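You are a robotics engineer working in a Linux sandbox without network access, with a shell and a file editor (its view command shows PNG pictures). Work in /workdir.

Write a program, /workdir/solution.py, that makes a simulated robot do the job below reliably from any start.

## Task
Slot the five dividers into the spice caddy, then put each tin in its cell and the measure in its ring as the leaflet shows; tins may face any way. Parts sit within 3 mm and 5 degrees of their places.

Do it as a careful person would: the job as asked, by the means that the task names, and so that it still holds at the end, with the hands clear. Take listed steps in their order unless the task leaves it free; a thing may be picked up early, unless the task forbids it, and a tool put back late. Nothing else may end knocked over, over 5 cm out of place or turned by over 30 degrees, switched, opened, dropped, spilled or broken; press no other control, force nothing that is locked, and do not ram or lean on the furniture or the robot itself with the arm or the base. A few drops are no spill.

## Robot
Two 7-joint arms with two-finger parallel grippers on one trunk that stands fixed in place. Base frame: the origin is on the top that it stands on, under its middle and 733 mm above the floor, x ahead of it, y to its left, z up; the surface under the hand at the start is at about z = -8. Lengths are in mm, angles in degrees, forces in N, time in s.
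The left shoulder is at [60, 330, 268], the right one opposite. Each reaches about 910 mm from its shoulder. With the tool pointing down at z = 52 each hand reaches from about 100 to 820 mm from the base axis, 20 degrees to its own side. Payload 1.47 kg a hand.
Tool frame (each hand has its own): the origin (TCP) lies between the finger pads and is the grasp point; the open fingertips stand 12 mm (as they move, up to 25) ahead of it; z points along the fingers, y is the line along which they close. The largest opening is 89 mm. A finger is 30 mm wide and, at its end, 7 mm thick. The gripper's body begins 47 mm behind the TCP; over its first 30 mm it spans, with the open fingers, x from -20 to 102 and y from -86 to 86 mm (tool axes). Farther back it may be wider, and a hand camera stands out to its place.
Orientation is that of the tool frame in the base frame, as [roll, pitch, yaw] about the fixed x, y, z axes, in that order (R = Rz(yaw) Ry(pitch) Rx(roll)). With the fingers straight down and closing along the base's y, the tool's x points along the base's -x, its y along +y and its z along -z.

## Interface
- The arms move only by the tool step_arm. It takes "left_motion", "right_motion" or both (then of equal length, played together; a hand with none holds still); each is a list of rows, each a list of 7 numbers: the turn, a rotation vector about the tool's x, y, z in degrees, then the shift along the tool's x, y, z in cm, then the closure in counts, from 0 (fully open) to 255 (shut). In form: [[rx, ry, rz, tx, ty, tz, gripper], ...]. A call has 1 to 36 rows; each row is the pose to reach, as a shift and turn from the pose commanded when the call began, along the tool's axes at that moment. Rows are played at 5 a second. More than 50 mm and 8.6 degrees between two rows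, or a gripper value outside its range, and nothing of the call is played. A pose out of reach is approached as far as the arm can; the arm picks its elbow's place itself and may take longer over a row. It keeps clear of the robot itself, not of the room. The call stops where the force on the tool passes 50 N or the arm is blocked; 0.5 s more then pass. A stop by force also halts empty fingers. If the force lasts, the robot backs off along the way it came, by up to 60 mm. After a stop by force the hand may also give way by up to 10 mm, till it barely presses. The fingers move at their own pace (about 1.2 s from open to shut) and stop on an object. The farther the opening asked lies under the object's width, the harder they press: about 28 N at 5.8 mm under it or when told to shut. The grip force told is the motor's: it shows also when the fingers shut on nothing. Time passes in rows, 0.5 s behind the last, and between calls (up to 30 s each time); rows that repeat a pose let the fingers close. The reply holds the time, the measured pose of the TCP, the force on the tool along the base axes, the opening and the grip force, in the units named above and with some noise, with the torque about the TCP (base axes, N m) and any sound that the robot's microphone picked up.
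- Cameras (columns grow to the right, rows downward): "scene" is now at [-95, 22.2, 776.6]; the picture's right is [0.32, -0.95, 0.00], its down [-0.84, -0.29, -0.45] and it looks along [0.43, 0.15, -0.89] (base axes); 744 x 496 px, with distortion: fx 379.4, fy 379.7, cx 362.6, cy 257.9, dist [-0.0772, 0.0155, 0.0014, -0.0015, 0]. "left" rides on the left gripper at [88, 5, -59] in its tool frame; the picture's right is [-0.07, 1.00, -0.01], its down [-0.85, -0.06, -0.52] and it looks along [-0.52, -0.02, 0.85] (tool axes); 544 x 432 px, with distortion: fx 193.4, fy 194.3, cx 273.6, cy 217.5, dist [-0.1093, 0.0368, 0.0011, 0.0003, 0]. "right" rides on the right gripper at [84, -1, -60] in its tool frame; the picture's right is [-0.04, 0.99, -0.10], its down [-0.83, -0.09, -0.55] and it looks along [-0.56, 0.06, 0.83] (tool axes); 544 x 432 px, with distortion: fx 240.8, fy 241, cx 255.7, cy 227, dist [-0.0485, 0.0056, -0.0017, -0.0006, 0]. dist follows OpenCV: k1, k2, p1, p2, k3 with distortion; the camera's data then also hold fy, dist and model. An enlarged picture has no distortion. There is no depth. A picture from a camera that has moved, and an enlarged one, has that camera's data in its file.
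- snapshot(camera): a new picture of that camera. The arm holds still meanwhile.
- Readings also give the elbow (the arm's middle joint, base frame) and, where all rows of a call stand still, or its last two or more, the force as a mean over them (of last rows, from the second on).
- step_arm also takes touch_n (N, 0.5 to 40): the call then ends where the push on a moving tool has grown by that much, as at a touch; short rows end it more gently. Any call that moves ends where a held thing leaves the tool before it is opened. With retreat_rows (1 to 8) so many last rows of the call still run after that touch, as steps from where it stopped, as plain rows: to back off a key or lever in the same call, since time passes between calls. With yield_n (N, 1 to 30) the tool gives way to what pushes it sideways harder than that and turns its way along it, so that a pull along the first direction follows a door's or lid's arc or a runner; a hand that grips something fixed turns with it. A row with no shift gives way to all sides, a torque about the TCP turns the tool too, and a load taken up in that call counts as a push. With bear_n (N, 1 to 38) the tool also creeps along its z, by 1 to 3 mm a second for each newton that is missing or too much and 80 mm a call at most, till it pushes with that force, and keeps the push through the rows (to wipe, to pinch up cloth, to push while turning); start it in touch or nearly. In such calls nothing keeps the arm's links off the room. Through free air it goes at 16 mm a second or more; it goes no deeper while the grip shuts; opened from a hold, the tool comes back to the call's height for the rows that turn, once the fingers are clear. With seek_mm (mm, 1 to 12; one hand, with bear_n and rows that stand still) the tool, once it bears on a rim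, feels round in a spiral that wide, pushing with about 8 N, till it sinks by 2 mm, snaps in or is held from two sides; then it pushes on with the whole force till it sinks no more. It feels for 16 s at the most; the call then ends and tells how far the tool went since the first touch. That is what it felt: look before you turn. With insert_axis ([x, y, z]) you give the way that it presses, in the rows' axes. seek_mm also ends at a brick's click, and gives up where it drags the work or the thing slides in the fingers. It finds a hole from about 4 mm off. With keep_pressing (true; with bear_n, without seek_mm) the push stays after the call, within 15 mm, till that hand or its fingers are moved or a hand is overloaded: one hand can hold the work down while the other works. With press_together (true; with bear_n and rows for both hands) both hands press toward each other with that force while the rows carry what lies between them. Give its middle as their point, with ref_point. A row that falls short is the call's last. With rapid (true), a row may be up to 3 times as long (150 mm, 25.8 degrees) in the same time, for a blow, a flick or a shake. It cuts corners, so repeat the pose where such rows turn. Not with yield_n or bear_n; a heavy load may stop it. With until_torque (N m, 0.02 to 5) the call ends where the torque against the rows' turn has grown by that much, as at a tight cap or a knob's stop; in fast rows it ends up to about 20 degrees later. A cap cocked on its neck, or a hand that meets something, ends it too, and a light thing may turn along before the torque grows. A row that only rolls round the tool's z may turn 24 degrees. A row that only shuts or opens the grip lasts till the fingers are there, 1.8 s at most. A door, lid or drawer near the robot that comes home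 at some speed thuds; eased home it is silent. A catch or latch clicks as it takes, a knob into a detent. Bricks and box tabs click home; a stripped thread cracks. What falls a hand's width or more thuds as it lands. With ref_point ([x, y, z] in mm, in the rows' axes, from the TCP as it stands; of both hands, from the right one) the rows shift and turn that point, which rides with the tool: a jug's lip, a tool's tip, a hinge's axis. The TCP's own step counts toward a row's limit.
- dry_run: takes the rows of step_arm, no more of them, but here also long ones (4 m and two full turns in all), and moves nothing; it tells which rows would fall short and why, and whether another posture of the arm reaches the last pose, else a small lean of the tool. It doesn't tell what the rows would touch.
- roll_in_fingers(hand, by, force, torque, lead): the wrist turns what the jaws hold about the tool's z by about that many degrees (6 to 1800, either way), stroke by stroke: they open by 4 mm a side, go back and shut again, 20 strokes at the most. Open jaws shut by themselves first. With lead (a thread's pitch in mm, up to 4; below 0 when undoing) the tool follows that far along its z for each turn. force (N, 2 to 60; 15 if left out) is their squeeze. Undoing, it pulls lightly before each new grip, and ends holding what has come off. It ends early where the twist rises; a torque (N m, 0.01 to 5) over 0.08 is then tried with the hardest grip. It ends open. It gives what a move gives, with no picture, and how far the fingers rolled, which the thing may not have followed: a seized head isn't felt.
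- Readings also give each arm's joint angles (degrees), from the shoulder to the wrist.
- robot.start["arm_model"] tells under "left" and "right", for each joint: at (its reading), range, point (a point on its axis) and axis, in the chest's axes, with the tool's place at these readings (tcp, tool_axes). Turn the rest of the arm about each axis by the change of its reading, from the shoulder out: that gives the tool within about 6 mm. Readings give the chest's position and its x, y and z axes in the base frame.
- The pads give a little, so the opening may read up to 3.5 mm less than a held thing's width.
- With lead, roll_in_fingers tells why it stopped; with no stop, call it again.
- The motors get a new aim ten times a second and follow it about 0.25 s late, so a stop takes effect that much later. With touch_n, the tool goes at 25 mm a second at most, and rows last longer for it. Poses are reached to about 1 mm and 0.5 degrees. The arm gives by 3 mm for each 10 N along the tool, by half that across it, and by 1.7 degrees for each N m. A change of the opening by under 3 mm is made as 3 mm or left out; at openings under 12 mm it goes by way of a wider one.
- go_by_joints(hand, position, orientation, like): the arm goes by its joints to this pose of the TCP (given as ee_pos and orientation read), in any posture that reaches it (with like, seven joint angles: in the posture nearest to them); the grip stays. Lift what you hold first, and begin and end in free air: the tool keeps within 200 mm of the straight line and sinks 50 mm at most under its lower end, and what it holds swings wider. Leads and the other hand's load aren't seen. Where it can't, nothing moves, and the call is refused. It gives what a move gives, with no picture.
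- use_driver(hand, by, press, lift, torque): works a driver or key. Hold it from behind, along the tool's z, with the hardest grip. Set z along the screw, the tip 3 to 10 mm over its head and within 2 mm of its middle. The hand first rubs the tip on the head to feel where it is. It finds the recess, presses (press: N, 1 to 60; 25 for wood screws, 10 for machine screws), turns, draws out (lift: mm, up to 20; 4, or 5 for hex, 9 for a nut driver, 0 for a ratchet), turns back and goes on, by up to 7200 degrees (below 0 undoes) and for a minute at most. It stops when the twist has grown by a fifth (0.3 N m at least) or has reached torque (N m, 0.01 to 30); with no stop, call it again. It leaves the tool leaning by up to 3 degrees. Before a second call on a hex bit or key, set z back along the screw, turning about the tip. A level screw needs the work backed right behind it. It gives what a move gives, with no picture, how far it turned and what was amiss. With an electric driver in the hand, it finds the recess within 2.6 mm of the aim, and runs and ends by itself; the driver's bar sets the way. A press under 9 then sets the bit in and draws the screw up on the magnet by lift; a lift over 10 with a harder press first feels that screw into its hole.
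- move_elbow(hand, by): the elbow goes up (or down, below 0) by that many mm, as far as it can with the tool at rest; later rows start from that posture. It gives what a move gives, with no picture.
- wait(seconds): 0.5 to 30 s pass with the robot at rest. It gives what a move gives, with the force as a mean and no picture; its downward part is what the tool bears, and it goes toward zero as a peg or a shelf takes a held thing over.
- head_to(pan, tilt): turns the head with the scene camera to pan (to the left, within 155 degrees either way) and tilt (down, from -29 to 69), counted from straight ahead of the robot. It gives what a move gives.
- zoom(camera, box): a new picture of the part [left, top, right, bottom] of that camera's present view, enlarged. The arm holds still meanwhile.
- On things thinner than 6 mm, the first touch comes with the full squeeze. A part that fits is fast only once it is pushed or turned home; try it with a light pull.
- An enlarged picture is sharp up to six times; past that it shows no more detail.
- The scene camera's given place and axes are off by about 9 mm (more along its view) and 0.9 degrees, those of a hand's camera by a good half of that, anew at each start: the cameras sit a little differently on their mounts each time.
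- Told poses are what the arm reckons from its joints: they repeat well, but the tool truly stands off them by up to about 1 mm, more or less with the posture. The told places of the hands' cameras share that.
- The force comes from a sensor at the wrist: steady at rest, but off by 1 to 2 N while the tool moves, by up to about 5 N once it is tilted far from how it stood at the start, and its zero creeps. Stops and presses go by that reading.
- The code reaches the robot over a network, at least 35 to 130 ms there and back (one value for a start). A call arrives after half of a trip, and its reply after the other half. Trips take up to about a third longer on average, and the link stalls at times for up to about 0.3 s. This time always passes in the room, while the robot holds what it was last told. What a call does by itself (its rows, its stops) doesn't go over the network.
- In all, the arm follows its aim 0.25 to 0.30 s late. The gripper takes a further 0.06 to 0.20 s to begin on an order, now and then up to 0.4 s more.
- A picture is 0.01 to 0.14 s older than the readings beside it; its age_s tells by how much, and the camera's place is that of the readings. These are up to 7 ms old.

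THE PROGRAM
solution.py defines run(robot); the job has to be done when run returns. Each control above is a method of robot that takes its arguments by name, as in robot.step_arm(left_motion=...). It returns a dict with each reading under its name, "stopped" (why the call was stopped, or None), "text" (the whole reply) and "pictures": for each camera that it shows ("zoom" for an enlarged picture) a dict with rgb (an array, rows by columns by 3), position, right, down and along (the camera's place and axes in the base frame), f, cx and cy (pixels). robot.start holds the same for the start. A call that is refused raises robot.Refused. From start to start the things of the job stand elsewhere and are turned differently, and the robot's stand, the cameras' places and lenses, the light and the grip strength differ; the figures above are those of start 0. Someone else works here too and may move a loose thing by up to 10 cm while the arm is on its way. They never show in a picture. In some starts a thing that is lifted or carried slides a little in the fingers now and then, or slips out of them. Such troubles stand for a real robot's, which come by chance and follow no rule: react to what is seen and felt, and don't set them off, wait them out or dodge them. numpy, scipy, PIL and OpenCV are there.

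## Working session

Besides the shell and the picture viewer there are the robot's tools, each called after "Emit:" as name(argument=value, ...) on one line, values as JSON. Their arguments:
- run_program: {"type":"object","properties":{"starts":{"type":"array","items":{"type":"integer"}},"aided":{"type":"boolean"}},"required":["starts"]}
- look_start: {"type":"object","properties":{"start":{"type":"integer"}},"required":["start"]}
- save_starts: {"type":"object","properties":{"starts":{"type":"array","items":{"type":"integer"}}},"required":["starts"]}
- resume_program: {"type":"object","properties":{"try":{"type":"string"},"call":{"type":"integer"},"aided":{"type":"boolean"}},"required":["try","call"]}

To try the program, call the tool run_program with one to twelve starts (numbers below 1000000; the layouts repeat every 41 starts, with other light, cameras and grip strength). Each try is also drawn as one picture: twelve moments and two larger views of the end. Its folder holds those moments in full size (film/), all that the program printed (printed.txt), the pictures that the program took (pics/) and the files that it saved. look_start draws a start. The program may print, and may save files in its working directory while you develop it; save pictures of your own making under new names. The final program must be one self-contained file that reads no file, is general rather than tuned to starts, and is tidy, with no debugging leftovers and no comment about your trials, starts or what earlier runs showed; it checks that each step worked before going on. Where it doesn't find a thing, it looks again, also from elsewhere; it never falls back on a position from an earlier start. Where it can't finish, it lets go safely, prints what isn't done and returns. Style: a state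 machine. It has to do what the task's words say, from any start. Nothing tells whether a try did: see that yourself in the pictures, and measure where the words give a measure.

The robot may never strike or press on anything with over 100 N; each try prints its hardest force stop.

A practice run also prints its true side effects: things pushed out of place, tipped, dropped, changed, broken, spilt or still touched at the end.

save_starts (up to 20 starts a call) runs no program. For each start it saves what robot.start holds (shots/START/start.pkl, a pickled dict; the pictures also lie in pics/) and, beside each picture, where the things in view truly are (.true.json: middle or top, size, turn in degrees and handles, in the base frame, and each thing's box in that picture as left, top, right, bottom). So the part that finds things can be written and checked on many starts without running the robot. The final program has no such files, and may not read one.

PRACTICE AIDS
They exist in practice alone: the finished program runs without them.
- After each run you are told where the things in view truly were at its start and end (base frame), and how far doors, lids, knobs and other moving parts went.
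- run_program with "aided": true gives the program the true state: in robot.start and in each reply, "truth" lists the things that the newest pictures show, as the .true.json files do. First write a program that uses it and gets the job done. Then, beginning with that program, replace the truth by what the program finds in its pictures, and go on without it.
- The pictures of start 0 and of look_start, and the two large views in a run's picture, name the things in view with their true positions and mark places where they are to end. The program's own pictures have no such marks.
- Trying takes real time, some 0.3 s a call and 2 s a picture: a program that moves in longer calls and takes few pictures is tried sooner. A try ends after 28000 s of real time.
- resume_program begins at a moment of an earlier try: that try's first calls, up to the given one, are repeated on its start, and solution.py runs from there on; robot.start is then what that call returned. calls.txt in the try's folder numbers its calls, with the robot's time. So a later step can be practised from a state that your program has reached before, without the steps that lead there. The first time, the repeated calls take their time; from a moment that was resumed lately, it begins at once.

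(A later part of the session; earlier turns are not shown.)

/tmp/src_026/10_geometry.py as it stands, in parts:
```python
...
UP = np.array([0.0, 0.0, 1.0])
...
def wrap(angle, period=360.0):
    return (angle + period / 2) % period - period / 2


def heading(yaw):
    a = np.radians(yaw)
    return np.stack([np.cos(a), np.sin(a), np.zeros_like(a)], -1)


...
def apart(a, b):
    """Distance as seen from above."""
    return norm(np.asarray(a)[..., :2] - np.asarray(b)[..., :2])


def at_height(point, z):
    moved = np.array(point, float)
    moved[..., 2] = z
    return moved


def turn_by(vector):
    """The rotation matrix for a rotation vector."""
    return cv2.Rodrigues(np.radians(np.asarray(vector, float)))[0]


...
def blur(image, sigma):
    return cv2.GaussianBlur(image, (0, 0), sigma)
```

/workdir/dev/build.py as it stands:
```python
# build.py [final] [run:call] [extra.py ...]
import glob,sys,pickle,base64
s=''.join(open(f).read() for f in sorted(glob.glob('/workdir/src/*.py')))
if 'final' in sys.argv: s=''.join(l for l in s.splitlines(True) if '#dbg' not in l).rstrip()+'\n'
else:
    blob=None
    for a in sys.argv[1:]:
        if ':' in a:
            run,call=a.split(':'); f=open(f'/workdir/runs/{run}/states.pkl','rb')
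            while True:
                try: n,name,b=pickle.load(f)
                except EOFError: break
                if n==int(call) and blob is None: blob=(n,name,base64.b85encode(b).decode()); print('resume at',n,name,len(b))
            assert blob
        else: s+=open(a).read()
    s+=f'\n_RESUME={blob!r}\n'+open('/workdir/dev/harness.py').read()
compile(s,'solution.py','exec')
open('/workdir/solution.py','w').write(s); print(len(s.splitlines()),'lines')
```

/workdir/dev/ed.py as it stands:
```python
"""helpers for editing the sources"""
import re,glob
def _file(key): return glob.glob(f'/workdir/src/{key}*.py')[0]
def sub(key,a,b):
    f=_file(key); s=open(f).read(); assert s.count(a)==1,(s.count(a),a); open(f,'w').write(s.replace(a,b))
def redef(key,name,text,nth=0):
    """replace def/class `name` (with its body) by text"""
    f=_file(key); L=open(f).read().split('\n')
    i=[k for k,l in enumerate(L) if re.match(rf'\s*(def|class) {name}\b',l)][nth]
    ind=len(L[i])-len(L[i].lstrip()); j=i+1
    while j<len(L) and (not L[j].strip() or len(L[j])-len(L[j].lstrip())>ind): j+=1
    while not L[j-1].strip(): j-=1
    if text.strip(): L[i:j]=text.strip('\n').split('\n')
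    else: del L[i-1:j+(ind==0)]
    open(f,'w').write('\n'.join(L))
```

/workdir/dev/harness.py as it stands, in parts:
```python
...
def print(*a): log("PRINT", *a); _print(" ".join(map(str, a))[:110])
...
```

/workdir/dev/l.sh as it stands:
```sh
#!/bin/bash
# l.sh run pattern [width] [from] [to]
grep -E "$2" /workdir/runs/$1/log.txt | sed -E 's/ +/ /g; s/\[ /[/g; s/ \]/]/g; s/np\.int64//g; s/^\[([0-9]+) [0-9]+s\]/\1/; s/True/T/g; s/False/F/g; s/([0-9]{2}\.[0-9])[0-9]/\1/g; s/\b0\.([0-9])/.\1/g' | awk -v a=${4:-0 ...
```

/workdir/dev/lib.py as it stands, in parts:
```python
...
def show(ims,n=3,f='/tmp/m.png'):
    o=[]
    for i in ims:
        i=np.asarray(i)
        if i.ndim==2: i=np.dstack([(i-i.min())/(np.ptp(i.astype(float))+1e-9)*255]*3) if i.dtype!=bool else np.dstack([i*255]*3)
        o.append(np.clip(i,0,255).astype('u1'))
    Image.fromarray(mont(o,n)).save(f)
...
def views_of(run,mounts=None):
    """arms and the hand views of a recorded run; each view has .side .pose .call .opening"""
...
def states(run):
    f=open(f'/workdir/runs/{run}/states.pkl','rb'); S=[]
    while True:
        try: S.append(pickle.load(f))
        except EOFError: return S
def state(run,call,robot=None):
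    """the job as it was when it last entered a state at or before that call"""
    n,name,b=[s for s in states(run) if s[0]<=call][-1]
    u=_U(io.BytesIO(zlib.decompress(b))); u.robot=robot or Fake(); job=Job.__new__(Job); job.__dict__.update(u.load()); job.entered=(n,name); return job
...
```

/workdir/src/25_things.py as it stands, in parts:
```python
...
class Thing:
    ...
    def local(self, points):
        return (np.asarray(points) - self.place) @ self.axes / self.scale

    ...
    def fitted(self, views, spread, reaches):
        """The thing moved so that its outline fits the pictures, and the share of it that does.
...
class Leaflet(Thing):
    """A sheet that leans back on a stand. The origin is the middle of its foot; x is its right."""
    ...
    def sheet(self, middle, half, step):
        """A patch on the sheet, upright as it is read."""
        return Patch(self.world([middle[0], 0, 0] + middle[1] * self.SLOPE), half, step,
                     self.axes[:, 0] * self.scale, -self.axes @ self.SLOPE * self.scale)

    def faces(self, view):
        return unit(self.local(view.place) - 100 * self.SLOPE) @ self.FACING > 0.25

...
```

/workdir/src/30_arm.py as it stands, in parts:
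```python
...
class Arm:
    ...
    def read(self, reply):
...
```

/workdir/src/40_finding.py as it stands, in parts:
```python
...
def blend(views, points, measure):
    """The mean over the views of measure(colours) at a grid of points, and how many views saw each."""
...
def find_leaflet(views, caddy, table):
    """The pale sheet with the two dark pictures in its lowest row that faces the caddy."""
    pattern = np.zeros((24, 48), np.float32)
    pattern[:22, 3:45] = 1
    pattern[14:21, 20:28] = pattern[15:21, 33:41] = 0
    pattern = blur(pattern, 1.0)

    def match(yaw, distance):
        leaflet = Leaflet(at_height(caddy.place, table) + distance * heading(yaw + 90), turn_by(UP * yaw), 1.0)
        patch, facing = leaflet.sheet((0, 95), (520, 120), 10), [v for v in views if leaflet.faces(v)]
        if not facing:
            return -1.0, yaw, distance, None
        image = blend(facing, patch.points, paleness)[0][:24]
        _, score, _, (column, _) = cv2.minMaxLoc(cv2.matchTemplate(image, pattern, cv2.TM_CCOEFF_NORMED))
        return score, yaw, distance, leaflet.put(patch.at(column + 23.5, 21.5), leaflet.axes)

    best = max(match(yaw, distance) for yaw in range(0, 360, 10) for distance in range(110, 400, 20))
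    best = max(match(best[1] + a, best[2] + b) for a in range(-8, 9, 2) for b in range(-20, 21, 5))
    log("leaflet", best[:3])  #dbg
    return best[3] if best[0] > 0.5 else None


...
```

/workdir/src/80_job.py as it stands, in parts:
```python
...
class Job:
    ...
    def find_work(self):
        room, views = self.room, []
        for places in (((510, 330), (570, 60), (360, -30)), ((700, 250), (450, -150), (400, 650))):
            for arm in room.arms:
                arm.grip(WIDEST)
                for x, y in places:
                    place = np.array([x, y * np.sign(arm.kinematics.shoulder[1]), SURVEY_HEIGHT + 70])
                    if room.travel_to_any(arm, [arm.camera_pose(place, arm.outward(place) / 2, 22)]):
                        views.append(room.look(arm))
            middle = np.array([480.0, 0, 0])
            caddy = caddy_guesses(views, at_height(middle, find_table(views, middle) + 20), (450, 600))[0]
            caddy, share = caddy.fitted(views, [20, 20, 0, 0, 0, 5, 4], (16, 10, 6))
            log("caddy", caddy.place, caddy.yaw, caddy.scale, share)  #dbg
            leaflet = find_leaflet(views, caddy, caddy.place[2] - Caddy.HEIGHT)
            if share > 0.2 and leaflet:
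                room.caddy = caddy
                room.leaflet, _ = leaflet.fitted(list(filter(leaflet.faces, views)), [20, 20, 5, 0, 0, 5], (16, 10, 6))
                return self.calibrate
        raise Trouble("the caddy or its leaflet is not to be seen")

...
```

View /tmp/m.png

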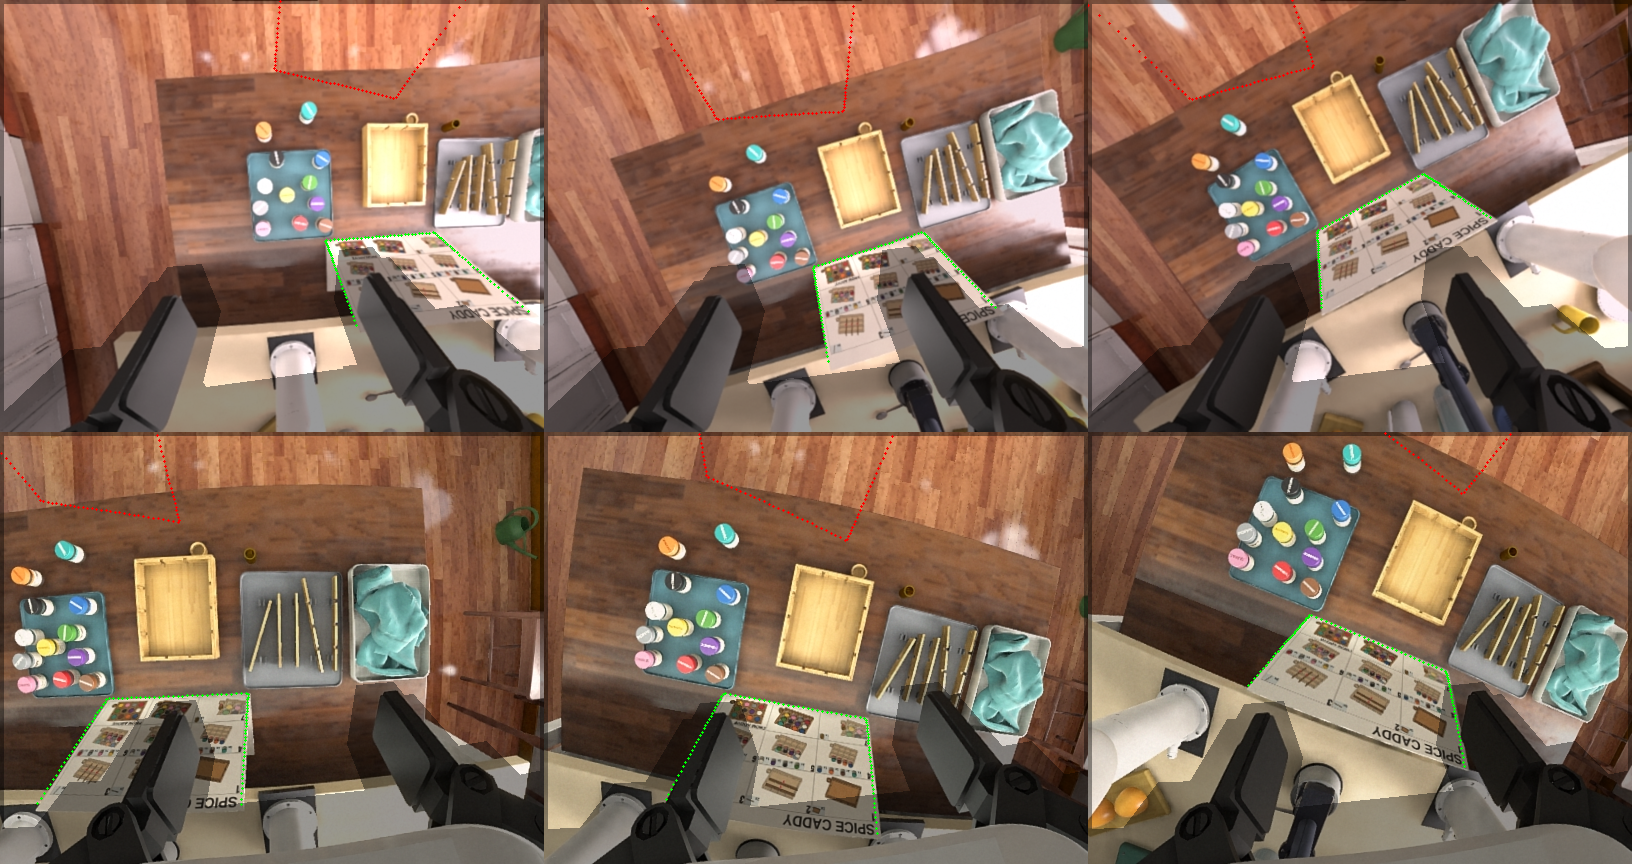

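```bash
cd /workdir && sed -n '/^def blend/,/^def log_colour/p' src/20_view.py | head -14; cat > dev/leafs.py <<'E'
exec(open('/workdir/dev/lib.py').read())
log=lambda *a:None
def surveys(runs):
    for run in runs:
        f=f'/tmp/survey_{run}.pkl'
        if not os.path.exists(f):
            if os.path.exists(f'/workdir/runs/{run}/first.txt'): continue
            S=[(n,name) for n,name,_ in states(run)]
            if 'search' not in [s[1] for s in S]: continue
            n=[n for n,name in S if name=='calibrate'][0]; a=state(run,n).room; b=state(run,[n for n,name in S if name=='search'][0]).room
            V=[l() for l in views_of(run)[1] if l.call<=n]
            pickle.dump(([v.__dict__ for v in V],a.caddy.__dict__,b.leaflet.__dict__),open(f,'wb'))
        V,c,l=pickle.load(open(f,'rb'))
        def mk(K,d): o=K.__new__(K); o.__dict__.update(d); return o
        yield run,[mk(View,v) for v in V],mk(Caddy,c),mk(Leaflet,l)
RUNS=sorted(os.path.basename(r) for r in glob.glob('/workdir/runs/0*') if int(os.path.basename(r)[:3]) in (26,33,37,41,42))
if __name__=='__main__':
  pattern = np.zeros((24, 48), np.float32); pattern[:22, 3:45] = 1; pattern[14:21, 20:28] = pattern[15:21, 33:41] = 0; pattern = blur(pattern, 1.0)
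  def F(c):
      lo,hi=c.min(-1),c.max(-1)
      return np.dstack([np.sqrt(lo),np.sqrt(lo)*(lo+1)/(hi+1),np.sqrt(lo)*((lo+1)/(hi+1))**2,np.sqrt(lo)*np.clip(((lo+1)/(hi+1)-.5)/.2,0,1)])
  for run,views,caddy,true in surveys(RUNS[int(sys.argv[1])::2]):
    table=caddy.place[2]-38; T=np.zeros(4);W=np.zeros(4)
    for yaw in range(0,360,10):
        for distance in range(110,400,20):
            leaflet = Leaflet(at_height(caddy.place, table) + distance * heading(yaw + 90), turn_by(UP * yaw), 1.0)
            patch, facing = leaflet.sheet((0, 95), (520, 120), 10), [v for v in views if leaflet.faces(v)]
            if not facing: continue
            image = blend(facing, patch.points, F)[0][:24]
            s=[cv2.matchTemplate(np.ascontiguousarray(image[...,k]), pattern, cv2.TM_CCOEFF_NORMED).max() for k in range(4)]
            if abs(wrap(yaw-true.yaw))<11: T=np.maximum(T,s)
            elif abs(wrap(yaw-true.yaw))>35: W=np.maximum(W,s)
    print(run[4:],T,W,round(true.yaw),true.local(caddy.place).round()[:2],flush=True)
E
python3 dev/leafs.py 0 > /tmp/r1 2>&1 & python3 dev/leafs.py 1 > /tmp/r2 2>&1; wait; cat /tmp/r1 /tmp/r2 | sed 's/0\././g; s/  */ /g'
```

```text
start19 [.75 .73 .72 .69] [.43 .44 .43 .45] 78 [ -3. -202.]
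start23 [.64 .66 .67 .64] [.46 .49 .48 .5 ] 100 [ -15. -189.]
start25 [.75 .73 .72 .74] [.42 .44 .44 .46] 84 [ -13. -202.]
start52 [.74 .71 .69 .75] [.44 .44 .45 .48] -80 [ -56. -212.]
start58 [.76 .76 .75 .76] [.46 .5 .5 .52] 98 [ -11. -136.]
start87 [.73 .72 .72 .71] [.38 .38 .37 .42] -102 [ 26. -225.]
start68 [.63 .57 .57 .55] [.45 .42 .41 .46] 90 [ -1. -185.]
start74 [.62 .59 .58 .58] [.53 .48 .5 .5 ] -104 [ -11. -181.]
start76 [.74 .72 .7 .74] [.43 .43 .43 .52] 88 [ -29. -246.]
start117 [.74 .72 .7 .72] [.41 .4 .4 .43] 88 [ -34. -236.]
start80 [.64 .59 .58 .58] [.45 .49 .49 .56] 86 [ 24. -174.]
start98 [.74 .73 .72 .73] [.33 .39 .42 .42] -91 [ -24. -197.]
start123 [.7 .69 .69 .72] [.52 .49 .46 .47] -87 [ -3. -211.]
start126 [.72 .71 .71 .71] [.45 .44 .42 .43] -80 [ -6. -183.]
start140 [.73 .67 .67 .65] [.39 .4 .41 .41] 98 [ -3. -127.]
start21 [.75 .73 .72 .75] [.5 .47 .48 .44] 87 [ -15. -22.]
start24 [.77 .75 .73 .78] [.57 .52 .49 .54] 95 [ 23. -211.]
start26 [.74 .71 .69 .73] [.44 .44 .43 .47] -102 [ 1. -151.]
start55 [.76 .73 .7 .76] [.53 .49 .46 .45] 86 [ 17. -237.]
start59 [.66 .62 .6 .6 ] [.43 .43 .43 .42] 92 [ -18. -174.]
start88 [.66 .65 .64 .67] [.38 .44 .42 .45] -103 [ 33. -20.]
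start72 [.72 .71 .7 .69] [.43 .43 .43 .44] 92 [ 16. -206.]
start75 [.67 .62 .6 .57] [.45 .44 .45 .43] 92 [ -3. -209.]
start77 [.71 .72 .71 .75] [.39 .45 .42 .46] -90 [ -12. -187.]
start118 [.8 .74 .74 .78] [.48 .47 .44 .49] -91 [ -13. -183.]
start93 [.66 .65 .65 .63] [.41 .45 .45 .47] -80 [ -59. -213.]
start99 [.8 .77 .75 .8 ] [.48 .52 .5 .54] 98 [ -1. -134.]
start124 [.66 .63 .61 .65] [.45 .48 .47 .48] -105 [ 19. -214.]
start136 [.68 .69 .68 .69] [.43 .45 .45 .47] -88 [ -21. -197.]
start158 [.55 .52 .51 .51] [.56 .45 .5 .48] 88 [ -32. -246.]
```

```bash
cd /workdir && cat > /tmp/e.py <<'E'
exec(open('/workdir/dev/ed.py').read())
sub('40','''    best = max(match(yaw, distance) for yaw in range(0, 360, 10) for distance in range(110, 400, 20))
    best = max(match(best[1] + a, best[2] + b) for a in range(-8, 9, 2) for b in range(-20, 21, 5))
    log("leaflet", best[:3])  #dbg
    return best[3] if best[0] > 0.5 else None
''','''    def best_of(yaws):
        _, yaw, distance, _ = max(itertools.starmap(match, itertools.product(yaws, range(110, 400, 20))))
        score, _, _, leaflet = max(match(yaw + a, distance + b) for a in range(-8, 9, 2) for b in range(-20, 21, 8))
        if score < 0.45:
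            return 0.0, None
        leaflet, share = leaflet.fitted(list(filter(leaflet.faces, views)), [20, 20, 5, 0, 0, 5], (16, 12, 10))
        log("leaflet", leaflet.yaw, score, share)  #dbg
        return score + share, leaflet

    merit, leaflet = max(map(best_of, np.arange(0, 360, 10).reshape(6, 6)), key=lambda found: found[0])
    return leaflet if merit > 1.0 else None
''')
sub('40','that faces the caddy."""','that faces the caddy, if its edges show."""')
sub('80','''                room.caddy = caddy
                room.leaflet, _ = leaflet.fitted(list(filter(leaflet.faces, views)), [20, 20, 5, 0, 0, 5], (16, 10, 6))
''','''                room.caddy, room.leaflet = caddy, leaflet
''')
E
python3 /tmp/e.py; cat > /tmp/a.py <<'E'
__name__='x'
exec(open('/workdir/dev/leafs.py').read())
for run,views,caddy,true in surveys(RUNS[int(sys.argv[1])::2]):
    R=[]; log=lambda *a:R.append(a[1:]); t0=time.time()
    l=find_leaflet(views,caddy,caddy.place[2]-38)
    T=max([r for r in R if abs(wrap(r[0]-true.yaw))<3],key=lambda r:r[1]+r[2]); W=max([r for r in R if abs(wrap(r[0]-true.yaw))>=3] or [(0,0,0)],key=lambda r:r[1]+r[2])
    print(run[9:],'%.2f+%.2f  %.2f+%.2f'%(*T[1:],*W[1:]),l and round(apart(l.place,true.place)),round(time.time()-t0),end=' | ',flush=True)
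E
python3 /tmp/a.py 0 > /tmp/r1 2>&1 & python3 /tmp/a.py 1 > /tmp/r2 2>&1; wait; cat /tmp/r1 /tmp/r2 | sed 's/0\././g; s/  */ /g'
```

```text
19 .77+.62 .00+.00 1 2 | 23 .65+.44 .50+.33 10 2 | 25 .79+1.00 .49+.24 0 2 | 52 .74+.90 .57+.27 1 2 | 58 .75+.84 .48+.25 0 2 | 87 .79+.78 .51+.33 1 2 | 68 .67+.98 .50+.35 2 2 | 74 .61+.98 .56+.23 0 2 | 76 .78+.51 .55+.23 2 2 | 117 .74+.80 .46+.24 2 2 | 80 .66+.94 .47+.20 0 2 | 98 .79+.61 .00+.00 0 2 | 123 .76+.85 .51+.35 0 2 | 126 .75+.53 .48+.38 0 2 | 140 .75+.73 .00+.00 1 2 | 21 .79+.89 .50+.29 0 2 | 24 .79+.79 .57+.33 1 2 | 26 .74+.68 .46+.28 0 2 | 55 .81+.78 .49+.31 7 2 | 59 .70+.84 .48+.15 1 2 | 88 .67+.88 .00+.00 1 2 | 72 .78+.97 .46+.29 0 2 | 75 .71+.70 .48+.18 0 2 | 77 .77+.70 .46+.19 0 2 | 118 .81+.68 .49+.32 0 2 | 93 .68+.87 .55+.43 0 2 | 99 .80+.89 .55+.32 2 2 | 124 .72+.88 .45+.42 1 2 | 136 .70+.88 .45+.20 0 2 | 158 .57+.86 .57+.19 2 2 | 
```

```bash
cd /workdir && python3 dev/build.py && wc -l solution.py && ls runs 2>/dev/null | tail -5; ls
```

```text
2536 lines
2536 solution.py
042_start126
042_start136
042_start140
042_start158
043_start136
dev
pics
runs
shots
solution.py
src
start0
```

Emit:
run_program(starts=[166,168,169,170,171,172])

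```text
start 166: the program ran to its end; ended at 1164 s after 815 calls; force stops 0; side effects: none; picture: runs/044_start166/film.png
truly, at the start (base frame, mm): bamboo spice caddy middle [534.0, -50.0, -163.0], turned -17.0 degrees; long caddy divider middle [477.0, -492.0, -164.0], turned -11.0 degrees; long caddy divider middle [480.0, -429.0, -164.0], turned -12.0 degrees; short caddy divider middle [489.0, -388.0, -164.0], turned -12.0 degrees; short caddy divider middle [498.0, -347.0, -164.0], turned -12.0 degrees; short caddy divider middle [506.0, -306.0, -164.0], turned -12.0 degrees; caraway tin middle [401.0, 369.0, -151.0], turned -173.0 degrees; cayenne tin middle [581.0, 363.0, -151.0], turned -11.0 degrees; cinnamon tin middle [396.0, 288.0, -151.0], turned 146.0 degrees; fennel tin middle [481.0, 167.0, -151.0], turned 24.0 degrees; garlic tin middle [449.0, 331.0, -151.0], turned -112.0 degrees; juniper tin middle [755.0, 207.0, -155.0], turned 70.0 degrees; nigella tin middle [482.0, 284.0, -151.0], turned -2.0 degrees; oregano tin middle [625.0, 186.0, -151.0], turned -156.0 degrees; paprika tin middle [777.0, 275.0, -155.0], turned -158.0 degrees; poppy tin middle [579.0, 276.0, -151.0], turned 85.0 degrees
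truly, at the end (base frame, mm): bamboo spice caddy middle [535.0, -50.0, -163.0], turned -17.0 degrees; long caddy divider middle [526.0, -17.0, -159.0], turned -17.0 degrees; long caddy divider middle [509.0, -71.0, -159.0], turned -17.0 degrees; short caddy divider middle [464.0, -27.0, -159.0], turned 73.0 degrees; short caddy divider middle [518.0, -44.0, -159.0], turned 73.0 degrees; short caddy divider middle [571.0, -60.0, -159.0], turned 73.0 degrees; caraway tin middle [454.0, 34.0, -145.0], turned 155.0 degrees; cayenne tin middle [508.0, 17.0, -145.0], turned -50.0 degrees; cinnamon tin middle [562.0, 2.0, -145.0], turned 99.0 degrees; fennel tin middle [615.0, -14.0, -145.0], turned 22.0 degrees; garlic tin middle [437.0, -20.0, -145.0], turned -174.0 degrees; juniper tin middle [491.0, -36.0, -145.0], turned 23.0 degrees; nigella tin middle [544.0, -53.0, -145.0], turned -64.0 degrees; oregano tin middle [598.0, -69.0, -145.0], turned 142.0 degrees; paprika tin middle [420.0, -74.0, -145.0], turned -162.0 degrees; poppy tin middle [473.0, -91.0, -145.0], turned -60.0 degrees
The caddy is complete.

start 168: the program ran to its end; ended at 1193 s after 845 calls; force stops 0; side effects: none; picture: runs/044_start168/film.png
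truly, at the start (base frame, mm): bamboo spice caddy middle [567.0, -75.0, -159.0], turned -16.0 degrees; long caddy divider middle [507.0, -461.0, -160.0], turned 175.0 degrees; long caddy divider middle [511.0, -415.0, -160.0], turned 175.0 degrees; short caddy divider middle [515.0, -369.0, -160.0], turned 175.0 degrees; short caddy divider middle [519.0, -323.0, -160.0], turned 175.0 degrees; short caddy divider middle [523.0, -276.0, -160.0], turned 175.0 degrees; caraway tin middle [523.0, 297.0, -146.0], turned 66.0 degrees; cayenne tin middle [803.0, 358.0, -149.0], turned -17.0 degrees; cinnamon tin middle [463.0, 215.0, -146.0], turned 74.0 degrees; fennel tin middle [608.0, 286.0, -146.0], turned 51.0 degrees; garlic tin middle [460.0, 400.0, -142.0], turned -23.0 degrees; juniper tin middle [632.0, 195.0, -146.0], turned -80.0 degrees; nigella tin middle [615.0, 369.0, -146.0], turned 52.0 degrees; oregano tin middle [546.0, 397.0, -146.0], turned 137.0 degrees; paprika tin middle [677.0, 280.0, -146.0], turned 76.0 degrees; poppy tin middle [447.0, 298.0, -141.0], turned 170.0 degrees
truly, at the end (base frame, mm): bamboo spice caddy middle [567.0, -75.0, -159.0], turned -16.0 degrees; long caddy divider middle [556.0, -39.0, -154.0], turned 164.0 degrees; long caddy divider middle [540.0, -99.0, -154.0], turned 164.0 degrees; short caddy divider middle [548.0, -69.0, -154.0], turned -106.0 degrees; short caddy divider middle [488.0, -52.0, -154.0], turned -106.0 degrees; short caddy divider middle [607.0, -86.0, -154.0], turned -106.0 degrees; caraway tin middle [476.0, 15.0, -139.0], turned 43.0 degrees; cayenne tin middle [535.0, -1.0, -139.0], turned 5.0 degrees; cinnamon tin middle [595.0, -18.0, -139.0], turned 51.0 degrees; fennel tin middle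 [656.0, -36.0, -139.0], turned 28.0 degrees; garlic tin middle [459.0, -44.0, -139.0], turned -78.0 degrees; juniper tin middle [519.0, -62.0, -139.0], turned -125.0 degrees; nigella tin middle [579.0, -79.0, -139.0], turned -16.0 degrees; oregano tin middle [638.0, -95.0, -139.0], turned -164.0 degrees; paprika tin middle [443.0, -104.0, -139.0], turned 23.0 degrees; poppy tin middle [502.0, -121.0, -139.0], turned 118.0 degrees
The caddy is complete.

start 169: the program ran to its end; ended at 1084 s after 765 calls; force stops 0; side effects: none; picture: runs/044_start169/film.png
truly, at the start (base frame, mm): bamboo spice caddy middle [332.0, 133.0, 17.0], turned -7.0 degrees; long caddy divider middle [456.0, 562.0, 16.0], turned 176.0 degrees; long caddy divider middle [449.0, 522.0, 16.0], turned -179.0 degrees; short caddy divider middle [470.0, 462.0, 16.0], turned 0.0 degrees; short caddy divider middle [441.0, 421.0, 16.0], turned -175.0 degrees; short caddy divider middle [445.0, 356.0, 16.0], turned -179.0 degrees; caraway tin middle [302.0, -156.0, 30.0], turned 6.0 degrees; cayenne tin middle [232.0, -53.0, 30.0], turned 66.0 degrees; cinnamon tin middle [398.0, -255.0, 30.0], turned 116.0 degrees; fennel tin middle [170.0, -235.0, 30.0], turned 124.0 degrees; garlic tin middle [436.0, -211.0, 30.0], turned -54.0 degrees; juniper tin middle [125.0, -54.0, 26.0], turned -149.0 degrees; nigella tin middle [184.0, -151.0, 30.0], turned 79.0 degrees; oregano tin middle [359.0, -92.0, 30.0], turned 156.0 degrees; paprika tin middle [340.0, -270.0, 30.0], turned 85.0 degrees; poppy tin middle [440.0, -140.0, 30.0], turned -166.0 degrees
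truly, at the end (base frame, mm): bamboo spice caddy middle [332.0, 133.0, 17.0], turned -7.0 degrees; long caddy divider middle [308.0, 104.0, 22.0], turned 173.0 degrees; long caddy divider middle [316.0, 166.0, 22.0], turned 173.0 degrees; short caddy divider middle [373.0, 127.0, 22.0], turned -97.0 degrees; short caddy divider middle [312.0, 135.0, 22.0], turned 83.0 degrees; short caddy divider middle [250.0, 142.0, 22.0], turned 83.0 degrees; caraway tin middle [227.0, 208.0, 37.0], turned 14.0 degrees; cayenne tin middle [289.0, 201.0, 37.0], turned 37.0 degrees; cinnamon tin middle [351.0, 193.0, 37.0], turned 124.0 degrees; fennel tin middle [411.0, 186.0, 37.0], turned -124.0 degrees; garlic tin middle [220.0, 146.0, 37.0], turned -54.0 degrees; juniper tin middle [281.0, 138.0, 37.0], turned 175.0 degrees; nigella tin middle [343.0, 131.0, 37.0], turned 57.0 degrees; oregano tin middle [404.0, 125.0, 37.0], turned 157.0 degrees; paprika tin middle [212.0, 84.0, 37.0], turned 100.0 degrees; poppy tin middle [274.0, 77.0, 37.0], turned -179.0 degrees
The caddy is complete.

start 170: the program ran to its end; ended at 1046 s after 751 calls; force stops 0; side effects: none; picture: runs/044_start170/film.png
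truly, at the start (base frame, mm): bamboo spice caddy middle [355.0, 191.0, 15.0], turned 70.0 degrees; long caddy divider middle [486.0, 612.0, 14.0], turned 167.0 degrees; long caddy divider middle [476.0, 568.0, 14.0], turned 167.0 degrees; short caddy divider middle [466.0, 524.0, 14.0], turned 167.0 degrees; short caddy divider middle [461.0, 496.0, 14.0], turned 166.0 degrees; short caddy divider middle [446.0, 435.0, 14.0], turned 0.0 degrees; caraway tin middle [219.0, -102.0, 28.0], turned -98.0 degrees; cayenne tin middle [408.0, -41.0, 28.0], turned 147.0 degrees; cinnamon tin middle [351.0, -129.0, 28.0], turned 171.0 degrees; fennel tin middle [343.0, -228.0, 28.0], turned 129.0 degrees; garlic tin middle [199.0, -176.0, 28.0], turned 1.0 degrees; juniper tin middle [409.0, -238.0, 28.0], turned -20.0 degrees; nigella tin middle [432.0, -126.0, 28.0], turned -74.0 degrees; oregano tin middle [349.0, -34.0, 28.0], turned -80.0 degrees; paprika tin middle [107.0, -12.0, 24.0], turned 142.0 degrees; poppy tin middle [273.0, -191.0, 28.0], turned -135.0 degrees
truly, at the end (base frame, mm): bamboo spice caddy middle [355.0, 190.0, 15.0], turned 70.0 degrees; long caddy divider middle [377.0, 161.0, 20.0], turned 70.0 degrees; long caddy divider middle [320.0, 182.0, 20.0], turned 70.0 degrees; short caddy divider middle [349.0, 172.0, 20.0], turned 160.0 degrees; short caddy divider middle [370.0, 229.0, 20.0], turned 160.0 degrees; short caddy divider middle [327.0, 115.0, 20.0], turned -21.0 degrees; caraway tin middle [261.0, 108.0, 34.0], turned -112.0 degrees; cayenne tin middle [282.0, 165.0, 34.0], turned 97.0 degrees; cinnamon tin middle [303.0, 222.0, 34.0], turned 150.0 degrees; fennel tin middle [324.0, 278.0, 34.0], turned 161.0 degrees; garlic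 tin middle [317.0, 87.0, 34.0], turned -79.0 degrees; juniper tin middle [338.0, 144.0, 34.0], turned -26.0 degrees; nigella tin middle [360.0, 201.0, 34.0], turned -87.0 degrees; oregano tin middle [380.0, 256.0, 34.0], turned -40.0 degrees; paprika tin middle [373.0, 66.0, 34.0], turned 106.0 degrees; poppy tin middle [395.0, 122.0, 34.0], turned -132.0 degrees
The caddy is complete.

start 171: the program ran to its end; ended at 1106 s after 791 calls; force stops 0; side effects: none; picture: runs/044_start171/film.png
truly, at the start (base frame, mm): bamboo spice caddy middle [525.0, 11.0, -164.0], turned 174.0 degrees; long caddy divider middle [528.0, -417.0, -165.0], turned -3.0 degrees; long caddy divider middle [530.0, -373.0, -165.0], turned -3.0 degrees; short caddy divider middle [533.0, -328.0, -165.0], turned -3.0 degrees; short caddy divider middle [535.0, -283.0, -165.0], turned -3.0 degrees; short caddy divider middle [539.0, -259.0, -165.0], turned -3.0 degrees; caraway tin middle [405.0, 267.0, -151.0], turned -42.0 degrees; cayenne tin middle [769.0, 201.0, -155.0], turned 19.0 degrees; cinnamon tin middle [384.0, 359.0, -151.0], turned -71.0 degrees; fennel tin middle [713.0, 361.0, -155.0], turned 133.0 degrees; garlic tin middle [472.0, 422.0, -151.0], turned 28.0 degrees; juniper tin middle [530.0, 423.0, -151.0], turned -9.0 degrees; nigella tin middle [376.0, 419.0, -151.0], turned -168.0 degrees; oregano tin middle [610.0, 353.0, -151.0], turned -144.0 degrees; paprika tin middle [468.0, 332.0, -151.0], turned -7.0 degrees; poppy tin middle [598.0, 264.0, -151.0], turned 158.0 degrees
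truly, at the end (base frame, mm): bamboo spice caddy middle [525.0, 12.0, -164.0], turned 174.0 degrees; long caddy divider middle [547.0, 39.0, -159.0], turned -6.0 degrees; long caddy divider middle [541.0, -20.0, -159.0], turned -6.0 degrees; short caddy divider middle [604.0, 4.0, -159.0], turned 84.0 degrees; short caddy divider middle [485.0, 16.0, -159.0], turned 84.0 degrees; short caddy divider middle [544.0, 10.0, -159.0], turned 84.0 degrees; caraway tin middle [627.0, -58.0, -145.0], turned -77.0 degrees; cayenne tin middle [569.0, -52.0, -145.0], turned 21.0 degrees; cinnamon tin middle [509.0, -46.0, -145.0], turned -62.0 degrees; fennel tin middle [450.0, -41.0, -145.0], turned 93.0 degrees; garlic tin middle [634.0, 0.0, -145.0], turned -55.0 degrees; juniper tin middle [574.0, 6.0, -145.0], turned -67.0 degrees; nigella tin middle [515.0, 12.0, -145.0], turned 34.0 degrees; oregano tin middle [455.0, 19.0, -145.0], turned 165.0 degrees; paprika tin middle [640.0, 59.0, -145.0], turned -73.0 degrees; poppy tin middle [580.0, 65.0, -145.0], turned 115.0 degrees
The caddy is complete.

start 172: the program ran to its end; ended at 1387 s after 952 calls; force stops 0; side effects: none; picture: runs/044_start172/film.png
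truly, at the start (base frame, mm): bamboo spice caddy middle [618.0, 18.0, -158.0], turned 166.0 degrees; long caddy divider middle [504.0, -407.0, -159.0], turned -9.0 degrees; long caddy divider middle [523.0, -383.0, -159.0], turned 171.0 degrees; short caddy divider middle [519.0, -314.0, -159.0], turned 5.0 degrees; short caddy divider middle [526.0, -268.0, -159.0], turned -9.0 degrees; short caddy divider middle [560.0, -216.0, -159.0], turned 7.0 degrees; caraway tin middle [683.0, 429.0, -145.0], turned -105.0 degrees; cayenne tin middle [820.0, 440.0, -149.0], turned 18.0 degrees; cinnamon tin middle [629.0, 266.0, -145.0], turned -63.0 degrees; fennel tin middle [721.0, 251.0, -141.0], turned 101.0 degrees; garlic tin middle [576.0, 347.0, -145.0], turned 60.0 degrees; juniper tin middle [848.0, 359.0, -149.0], turned -96.0 degrees; nigella tin middle [492.0, 260.0, -145.0], turned 70.0 degrees; oregano tin middle [570.0, 288.0, -145.0], turned -62.0 degrees; paprika tin middle [822.0, 228.0, -149.0], turned -64.0 degrees; poppy tin middle [568.0, 416.0, -145.0], turned 45.0 degrees
truly, at the end (base frame, mm): bamboo spice caddy middle [705.0, -17.0, -158.0], turned 166.0 degrees; long caddy divider middle [732.0, 8.0, -153.0], turned -14.0 degrees; long caddy divider middle [717.0, -52.0, -153.0], turned 166.0 degrees; short caddy divider middle [664.0, -7.0, -153.0], turned -104.0 degrees; short caddy divider middle [724.0, -22.0, -153.0], turned -104.0 degrees; short caddy divider middle [784.0, -37.0, -153.0], turned 76.0 degrees; caraway tin middle [800.0, -104.0, -139.0], turned -51.0 degrees; cayenne tin middle [740.0, -90.0, -139.0], turned -56.0 degrees; cinnamon tin middle [679.0, -75.0, -139.0], turned 141.0 degrees; fennel tin middle [618.0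, -59.0, -139.0], turned 72.0 degrees; garlic tin middle [815.0, -44.0, -139.0], turned -43.0 degrees; juniper tin middle [755.0, -30.0, -139.0], turned -178.0 degrees; nigella tin middle [694.0, -14.0, -139.0], turned -20.0 degrees; oregano tin middle [634.0, 1.0, -139.0], turned -114.0 degrees; paprika tin middle [831.0, 16.0, -139.0], turned -42.0 degrees; poppy tin middle [769.0, 31.0, -139.0], turned 174.0 degrees
The caddy is complete.
```

```bash
cd /workdir && ls runs/044_start166 && for s in 166 168 169 170 171 172; do echo == $s; dev/l.sh 044_start$s "TROUBLE" 200; done; ls dev
```

```text
calls.txt
film
film.png
log.txt
pics
printed.txt
rec.pkl
solution.py
states.pkl
== 166
156 TROUBLE the right arm did not get where it was sent
497 TROUBLE the fingers met something on their way round the tin
633 TROUBLE the left arm did not get where it was sent
== 168
571 TROUBLE the tin is not to be seen in its place
629 TROUBLE the fingers missed the tin
== 169
== 170
== 171
458 TROUBLE the left arm did not get where it was sent
== 172
78 TROUBLE the caddy could not be measured
acc.py
base0.py
build.py
cadfits.py
cadmove.py
calls.py
col.pkl
coldata.py
coltest.py
drop.py
drops.py
ed.py
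ends.py
err.py
harness.py
l.sh
leaf0.pkl
leaf1.pkl
leaf10.pkl
leaf11.pkl
leaf12.pkl
leaf13.pkl
leaf14.pkl
leaf15.pkl
leaf16.pkl
leaf17.pkl
leaf18.pkl
leaf19.pkl
leaf2.pkl
leaf20.pkl
leaf21.pkl
leaf22.pkl
leaf23.pkl
leaf24.pkl
leaf25.pkl
leaf26.pkl
leaf27.pkl
leaf28.pkl
leaf29.pkl
leaf3.pkl
leaf30.pkl
leaf31.pkl
leaf32.pkl
leaf33.pkl
leaf34.pkl
leaf35.pkl
leaf36.pkl
leaf37.pkl
leaf38.pkl
leaf39.pkl
leaf4.pkl
leaf40.pkl
leaf5.pkl
leaf6.pkl
leaf7.pkl
leaf8.pkl
leaf9.pkl
leafs.py
lean.py
lib.py
lids.pkl
lids.py
m.py
mont.py
moved.py
old
only_dividers.py
putback.py
reach.py
simlie.py
simplan.py
sum.sh
v.py
x_dry.py
x_slot.py
x_survey.py
```

View /workdir/runs/044_start172/film.png

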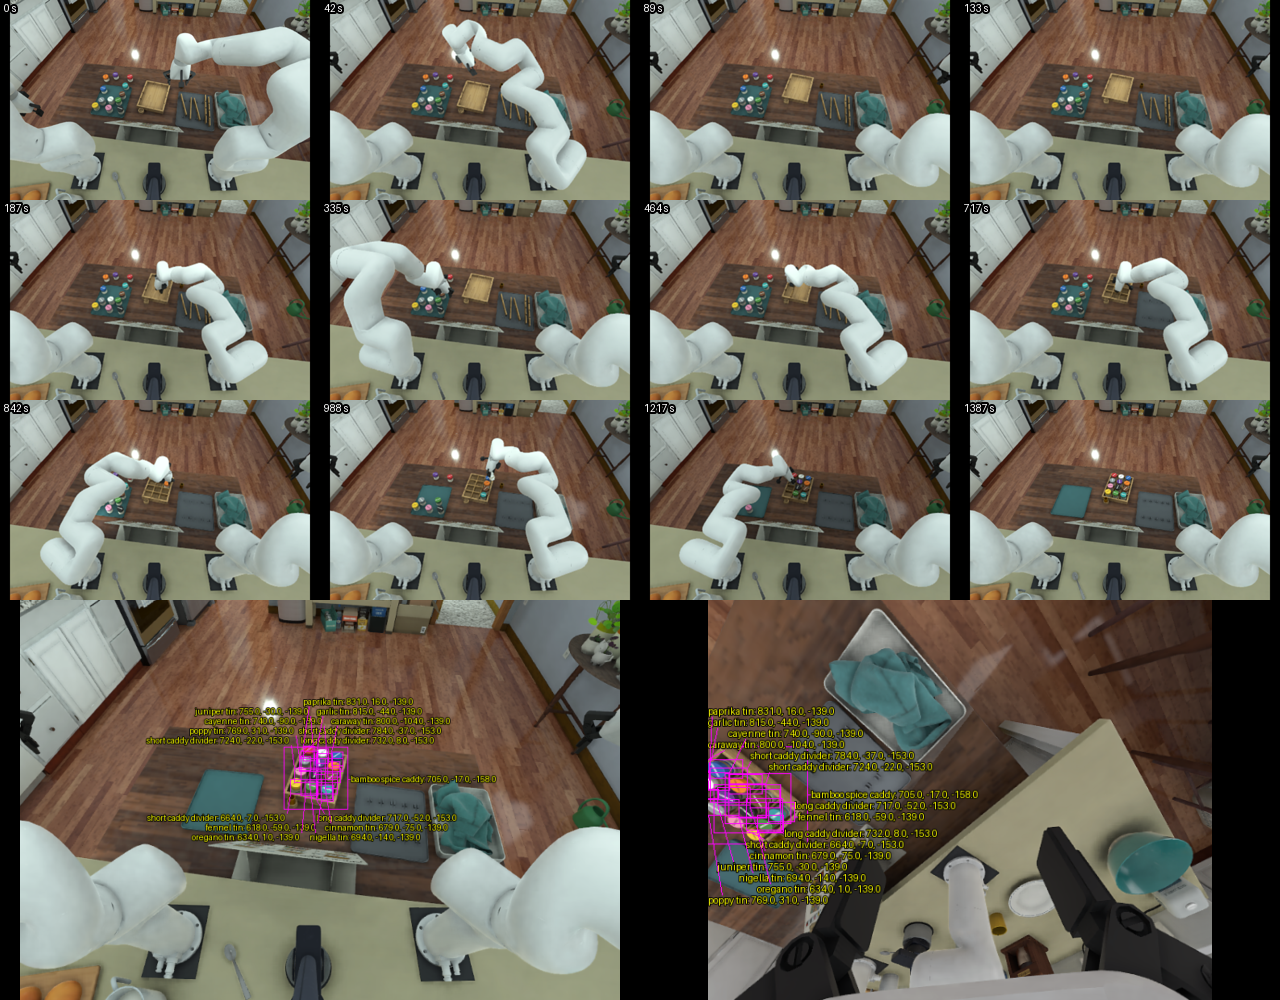

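```bash
cd /workdir && cat dev/l.sh; cat dev/sum.sh; cat dev/acc.py | head -50; dev/l.sh 044_start166 "." 220 150 160; dev/l.sh 044_start166 "." 220 490 505; dev/l.sh 044_start166 "." 220 628 636
```

```text
#!/bin/bash
# l.sh run pattern [width] [from] [to]
grep -E "$2" /workdir/runs/$1/log.txt | sed -E 's/ +/ /g; s/\[ /[/g; s/ \]/]/g; s/np\.int64//g; s/^\[([0-9]+) [0-9]+s\]/\1/; s/True/T/g; s/False/F/g; s/([0-9]{2}\.[0-9])[0-9]/\1/g; s/\b0\.([0-9])/.\1/g' | awk -v a=${4:-0} -v b=${5:-99999} '$1+0>=a && $1+0<=b' | cut -c1-${3:-150}
#!/bin/bash
# sum.sh 021 : what was unusual in each run
for d in /workdir/runs/$1*; do r=$(basename $d); echo "== $r $(tail -1 $d/log.txt | cut -c1-60)"; /workdir/dev/l.sh $r "TROUBLE|REFUSED|NO ROUTE|put back|POSTURE|FELL|swing stopped|left the tool|PLAN.*False|jiggled|sought|Traceback|SOUND" ${2:-120} | head -${3:-14}; done
exec(open('/workdir/dev/lib.py').read())
for run in sys.argv[1:]:
    R=record(run); T={}; cad=None
    for name,kw,r in R:
        if isinstance(r,dict) and r.get('truth') and r['pictures']:
            tr=r['truth']['things'] if isinstance(r['truth'],dict) else r['truth']
            for t in tr:
                if t['name'].startswith('bamboo'): cad=t
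            if cad is None: continue
            k=cad['size'][0]/300; C=Caddy(at_height(cad['centre']-20*k*heading(cad['yaw']),cad['foot_top_z'][1]),turn_by(UP*cad['yaw']),k)
            for t in tr:
                l=C.local(t['centre'])
                if t is not cad and (C.covers(t['centre']) or apart(l,Caddy.RING)<20):
                    key=t['name'].split()[0]+(str(round(l[1]/30)) if 'long' in t['name'] else str(round(l[0]/60)) if 'short' in t['name'] else '')
                    T[key]=(l,wrap(t['yaw']-cad['yaw'],90),t['tilt'])
    o=[]
    for key,(l,yaw,tilt) in T.items():
        if key in NAMES: l=l-Caddy.CELLS[NAMES.index(key)]
        o.append(f"{key} {l[0]*k:.1f},{l[1]*k:.1f},{l[2]:.1f}"+(f" y{yaw:.0f}" if key not in NAMES else '')+(f" t{tilt:.0f}" if tilt else ''))
    print(run,f'k={k:.3f}','; '.join(o))
152 close [-1.26 .04 -.87] .81 1.0
152 grasp 
154 stopped right stopped in row 8 (right hand): the force on the tool changed by as much as was asked; the commanded pose now lies on the row's line, as far along as t [480.6 -493.6 -142.4 -11.3 -12.7 .1] [-.5 .3 1.4]
155 grip 5.6 5.63 [.42 -.1 1.56 -.07 .11 .1] [.3 0. .9]
156 stopped right stopped in row 4 (right hand): the held thing left the tool; the commanded pose is now the measured one [480.3 -493.9 -114.4 -11.3 -12.7 .2] [.2 -.3 .3]
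156 TROUBLE the right arm did not get where it was sent
156 recover 
490 caddy [-.22 -.13 -.07] -.01 110 (0,)
491 CHECK tin 4 of row 2 [.18 .12 -.07] .0 1.0 [.34 .13 0.]
491 identify 196
491 choose 
491 PLAN tin tin 3 of row 2 left 5.95 T [485.1 282.5 -116.9 -22.5 -12. -0.] [540.0 -54.0 -111.0 -151.8 -12. -0.]
491 approach 
495 close [-.87 .27 .01] .0 .99
495 grasp 
497 stopped left stopped in row 7 (left hand): the force on the tool changed by as much as was asked; the commanded pose now lies on the row's line, as far along as th [484.6 282.8 -109.9 -22.6 -12.1 -.2] [0. .1 1.9]
497 TROUBLE the fingers met something on their way round the tin
497 recover 
502 caddy [.51 .08 -.09] .01 144 (12,)
502 search 196
629 close [-.47 -.28 -.26] .0 .94
629 grasp 
632 grip 41.2 41.7 [.15 -.12 .72 -.2 .2 0.] [-.9 -.1 3.2]
633 stopped left stopped in row 4 (left hand): the held thing left the tool; the commanded pose is now the measured one [510. 354.6 -86. -.2 -12.1 0.] [-.2 -.2 .4]
633 TROUBLE the left arm did not get where it was sent
633 recover 
```

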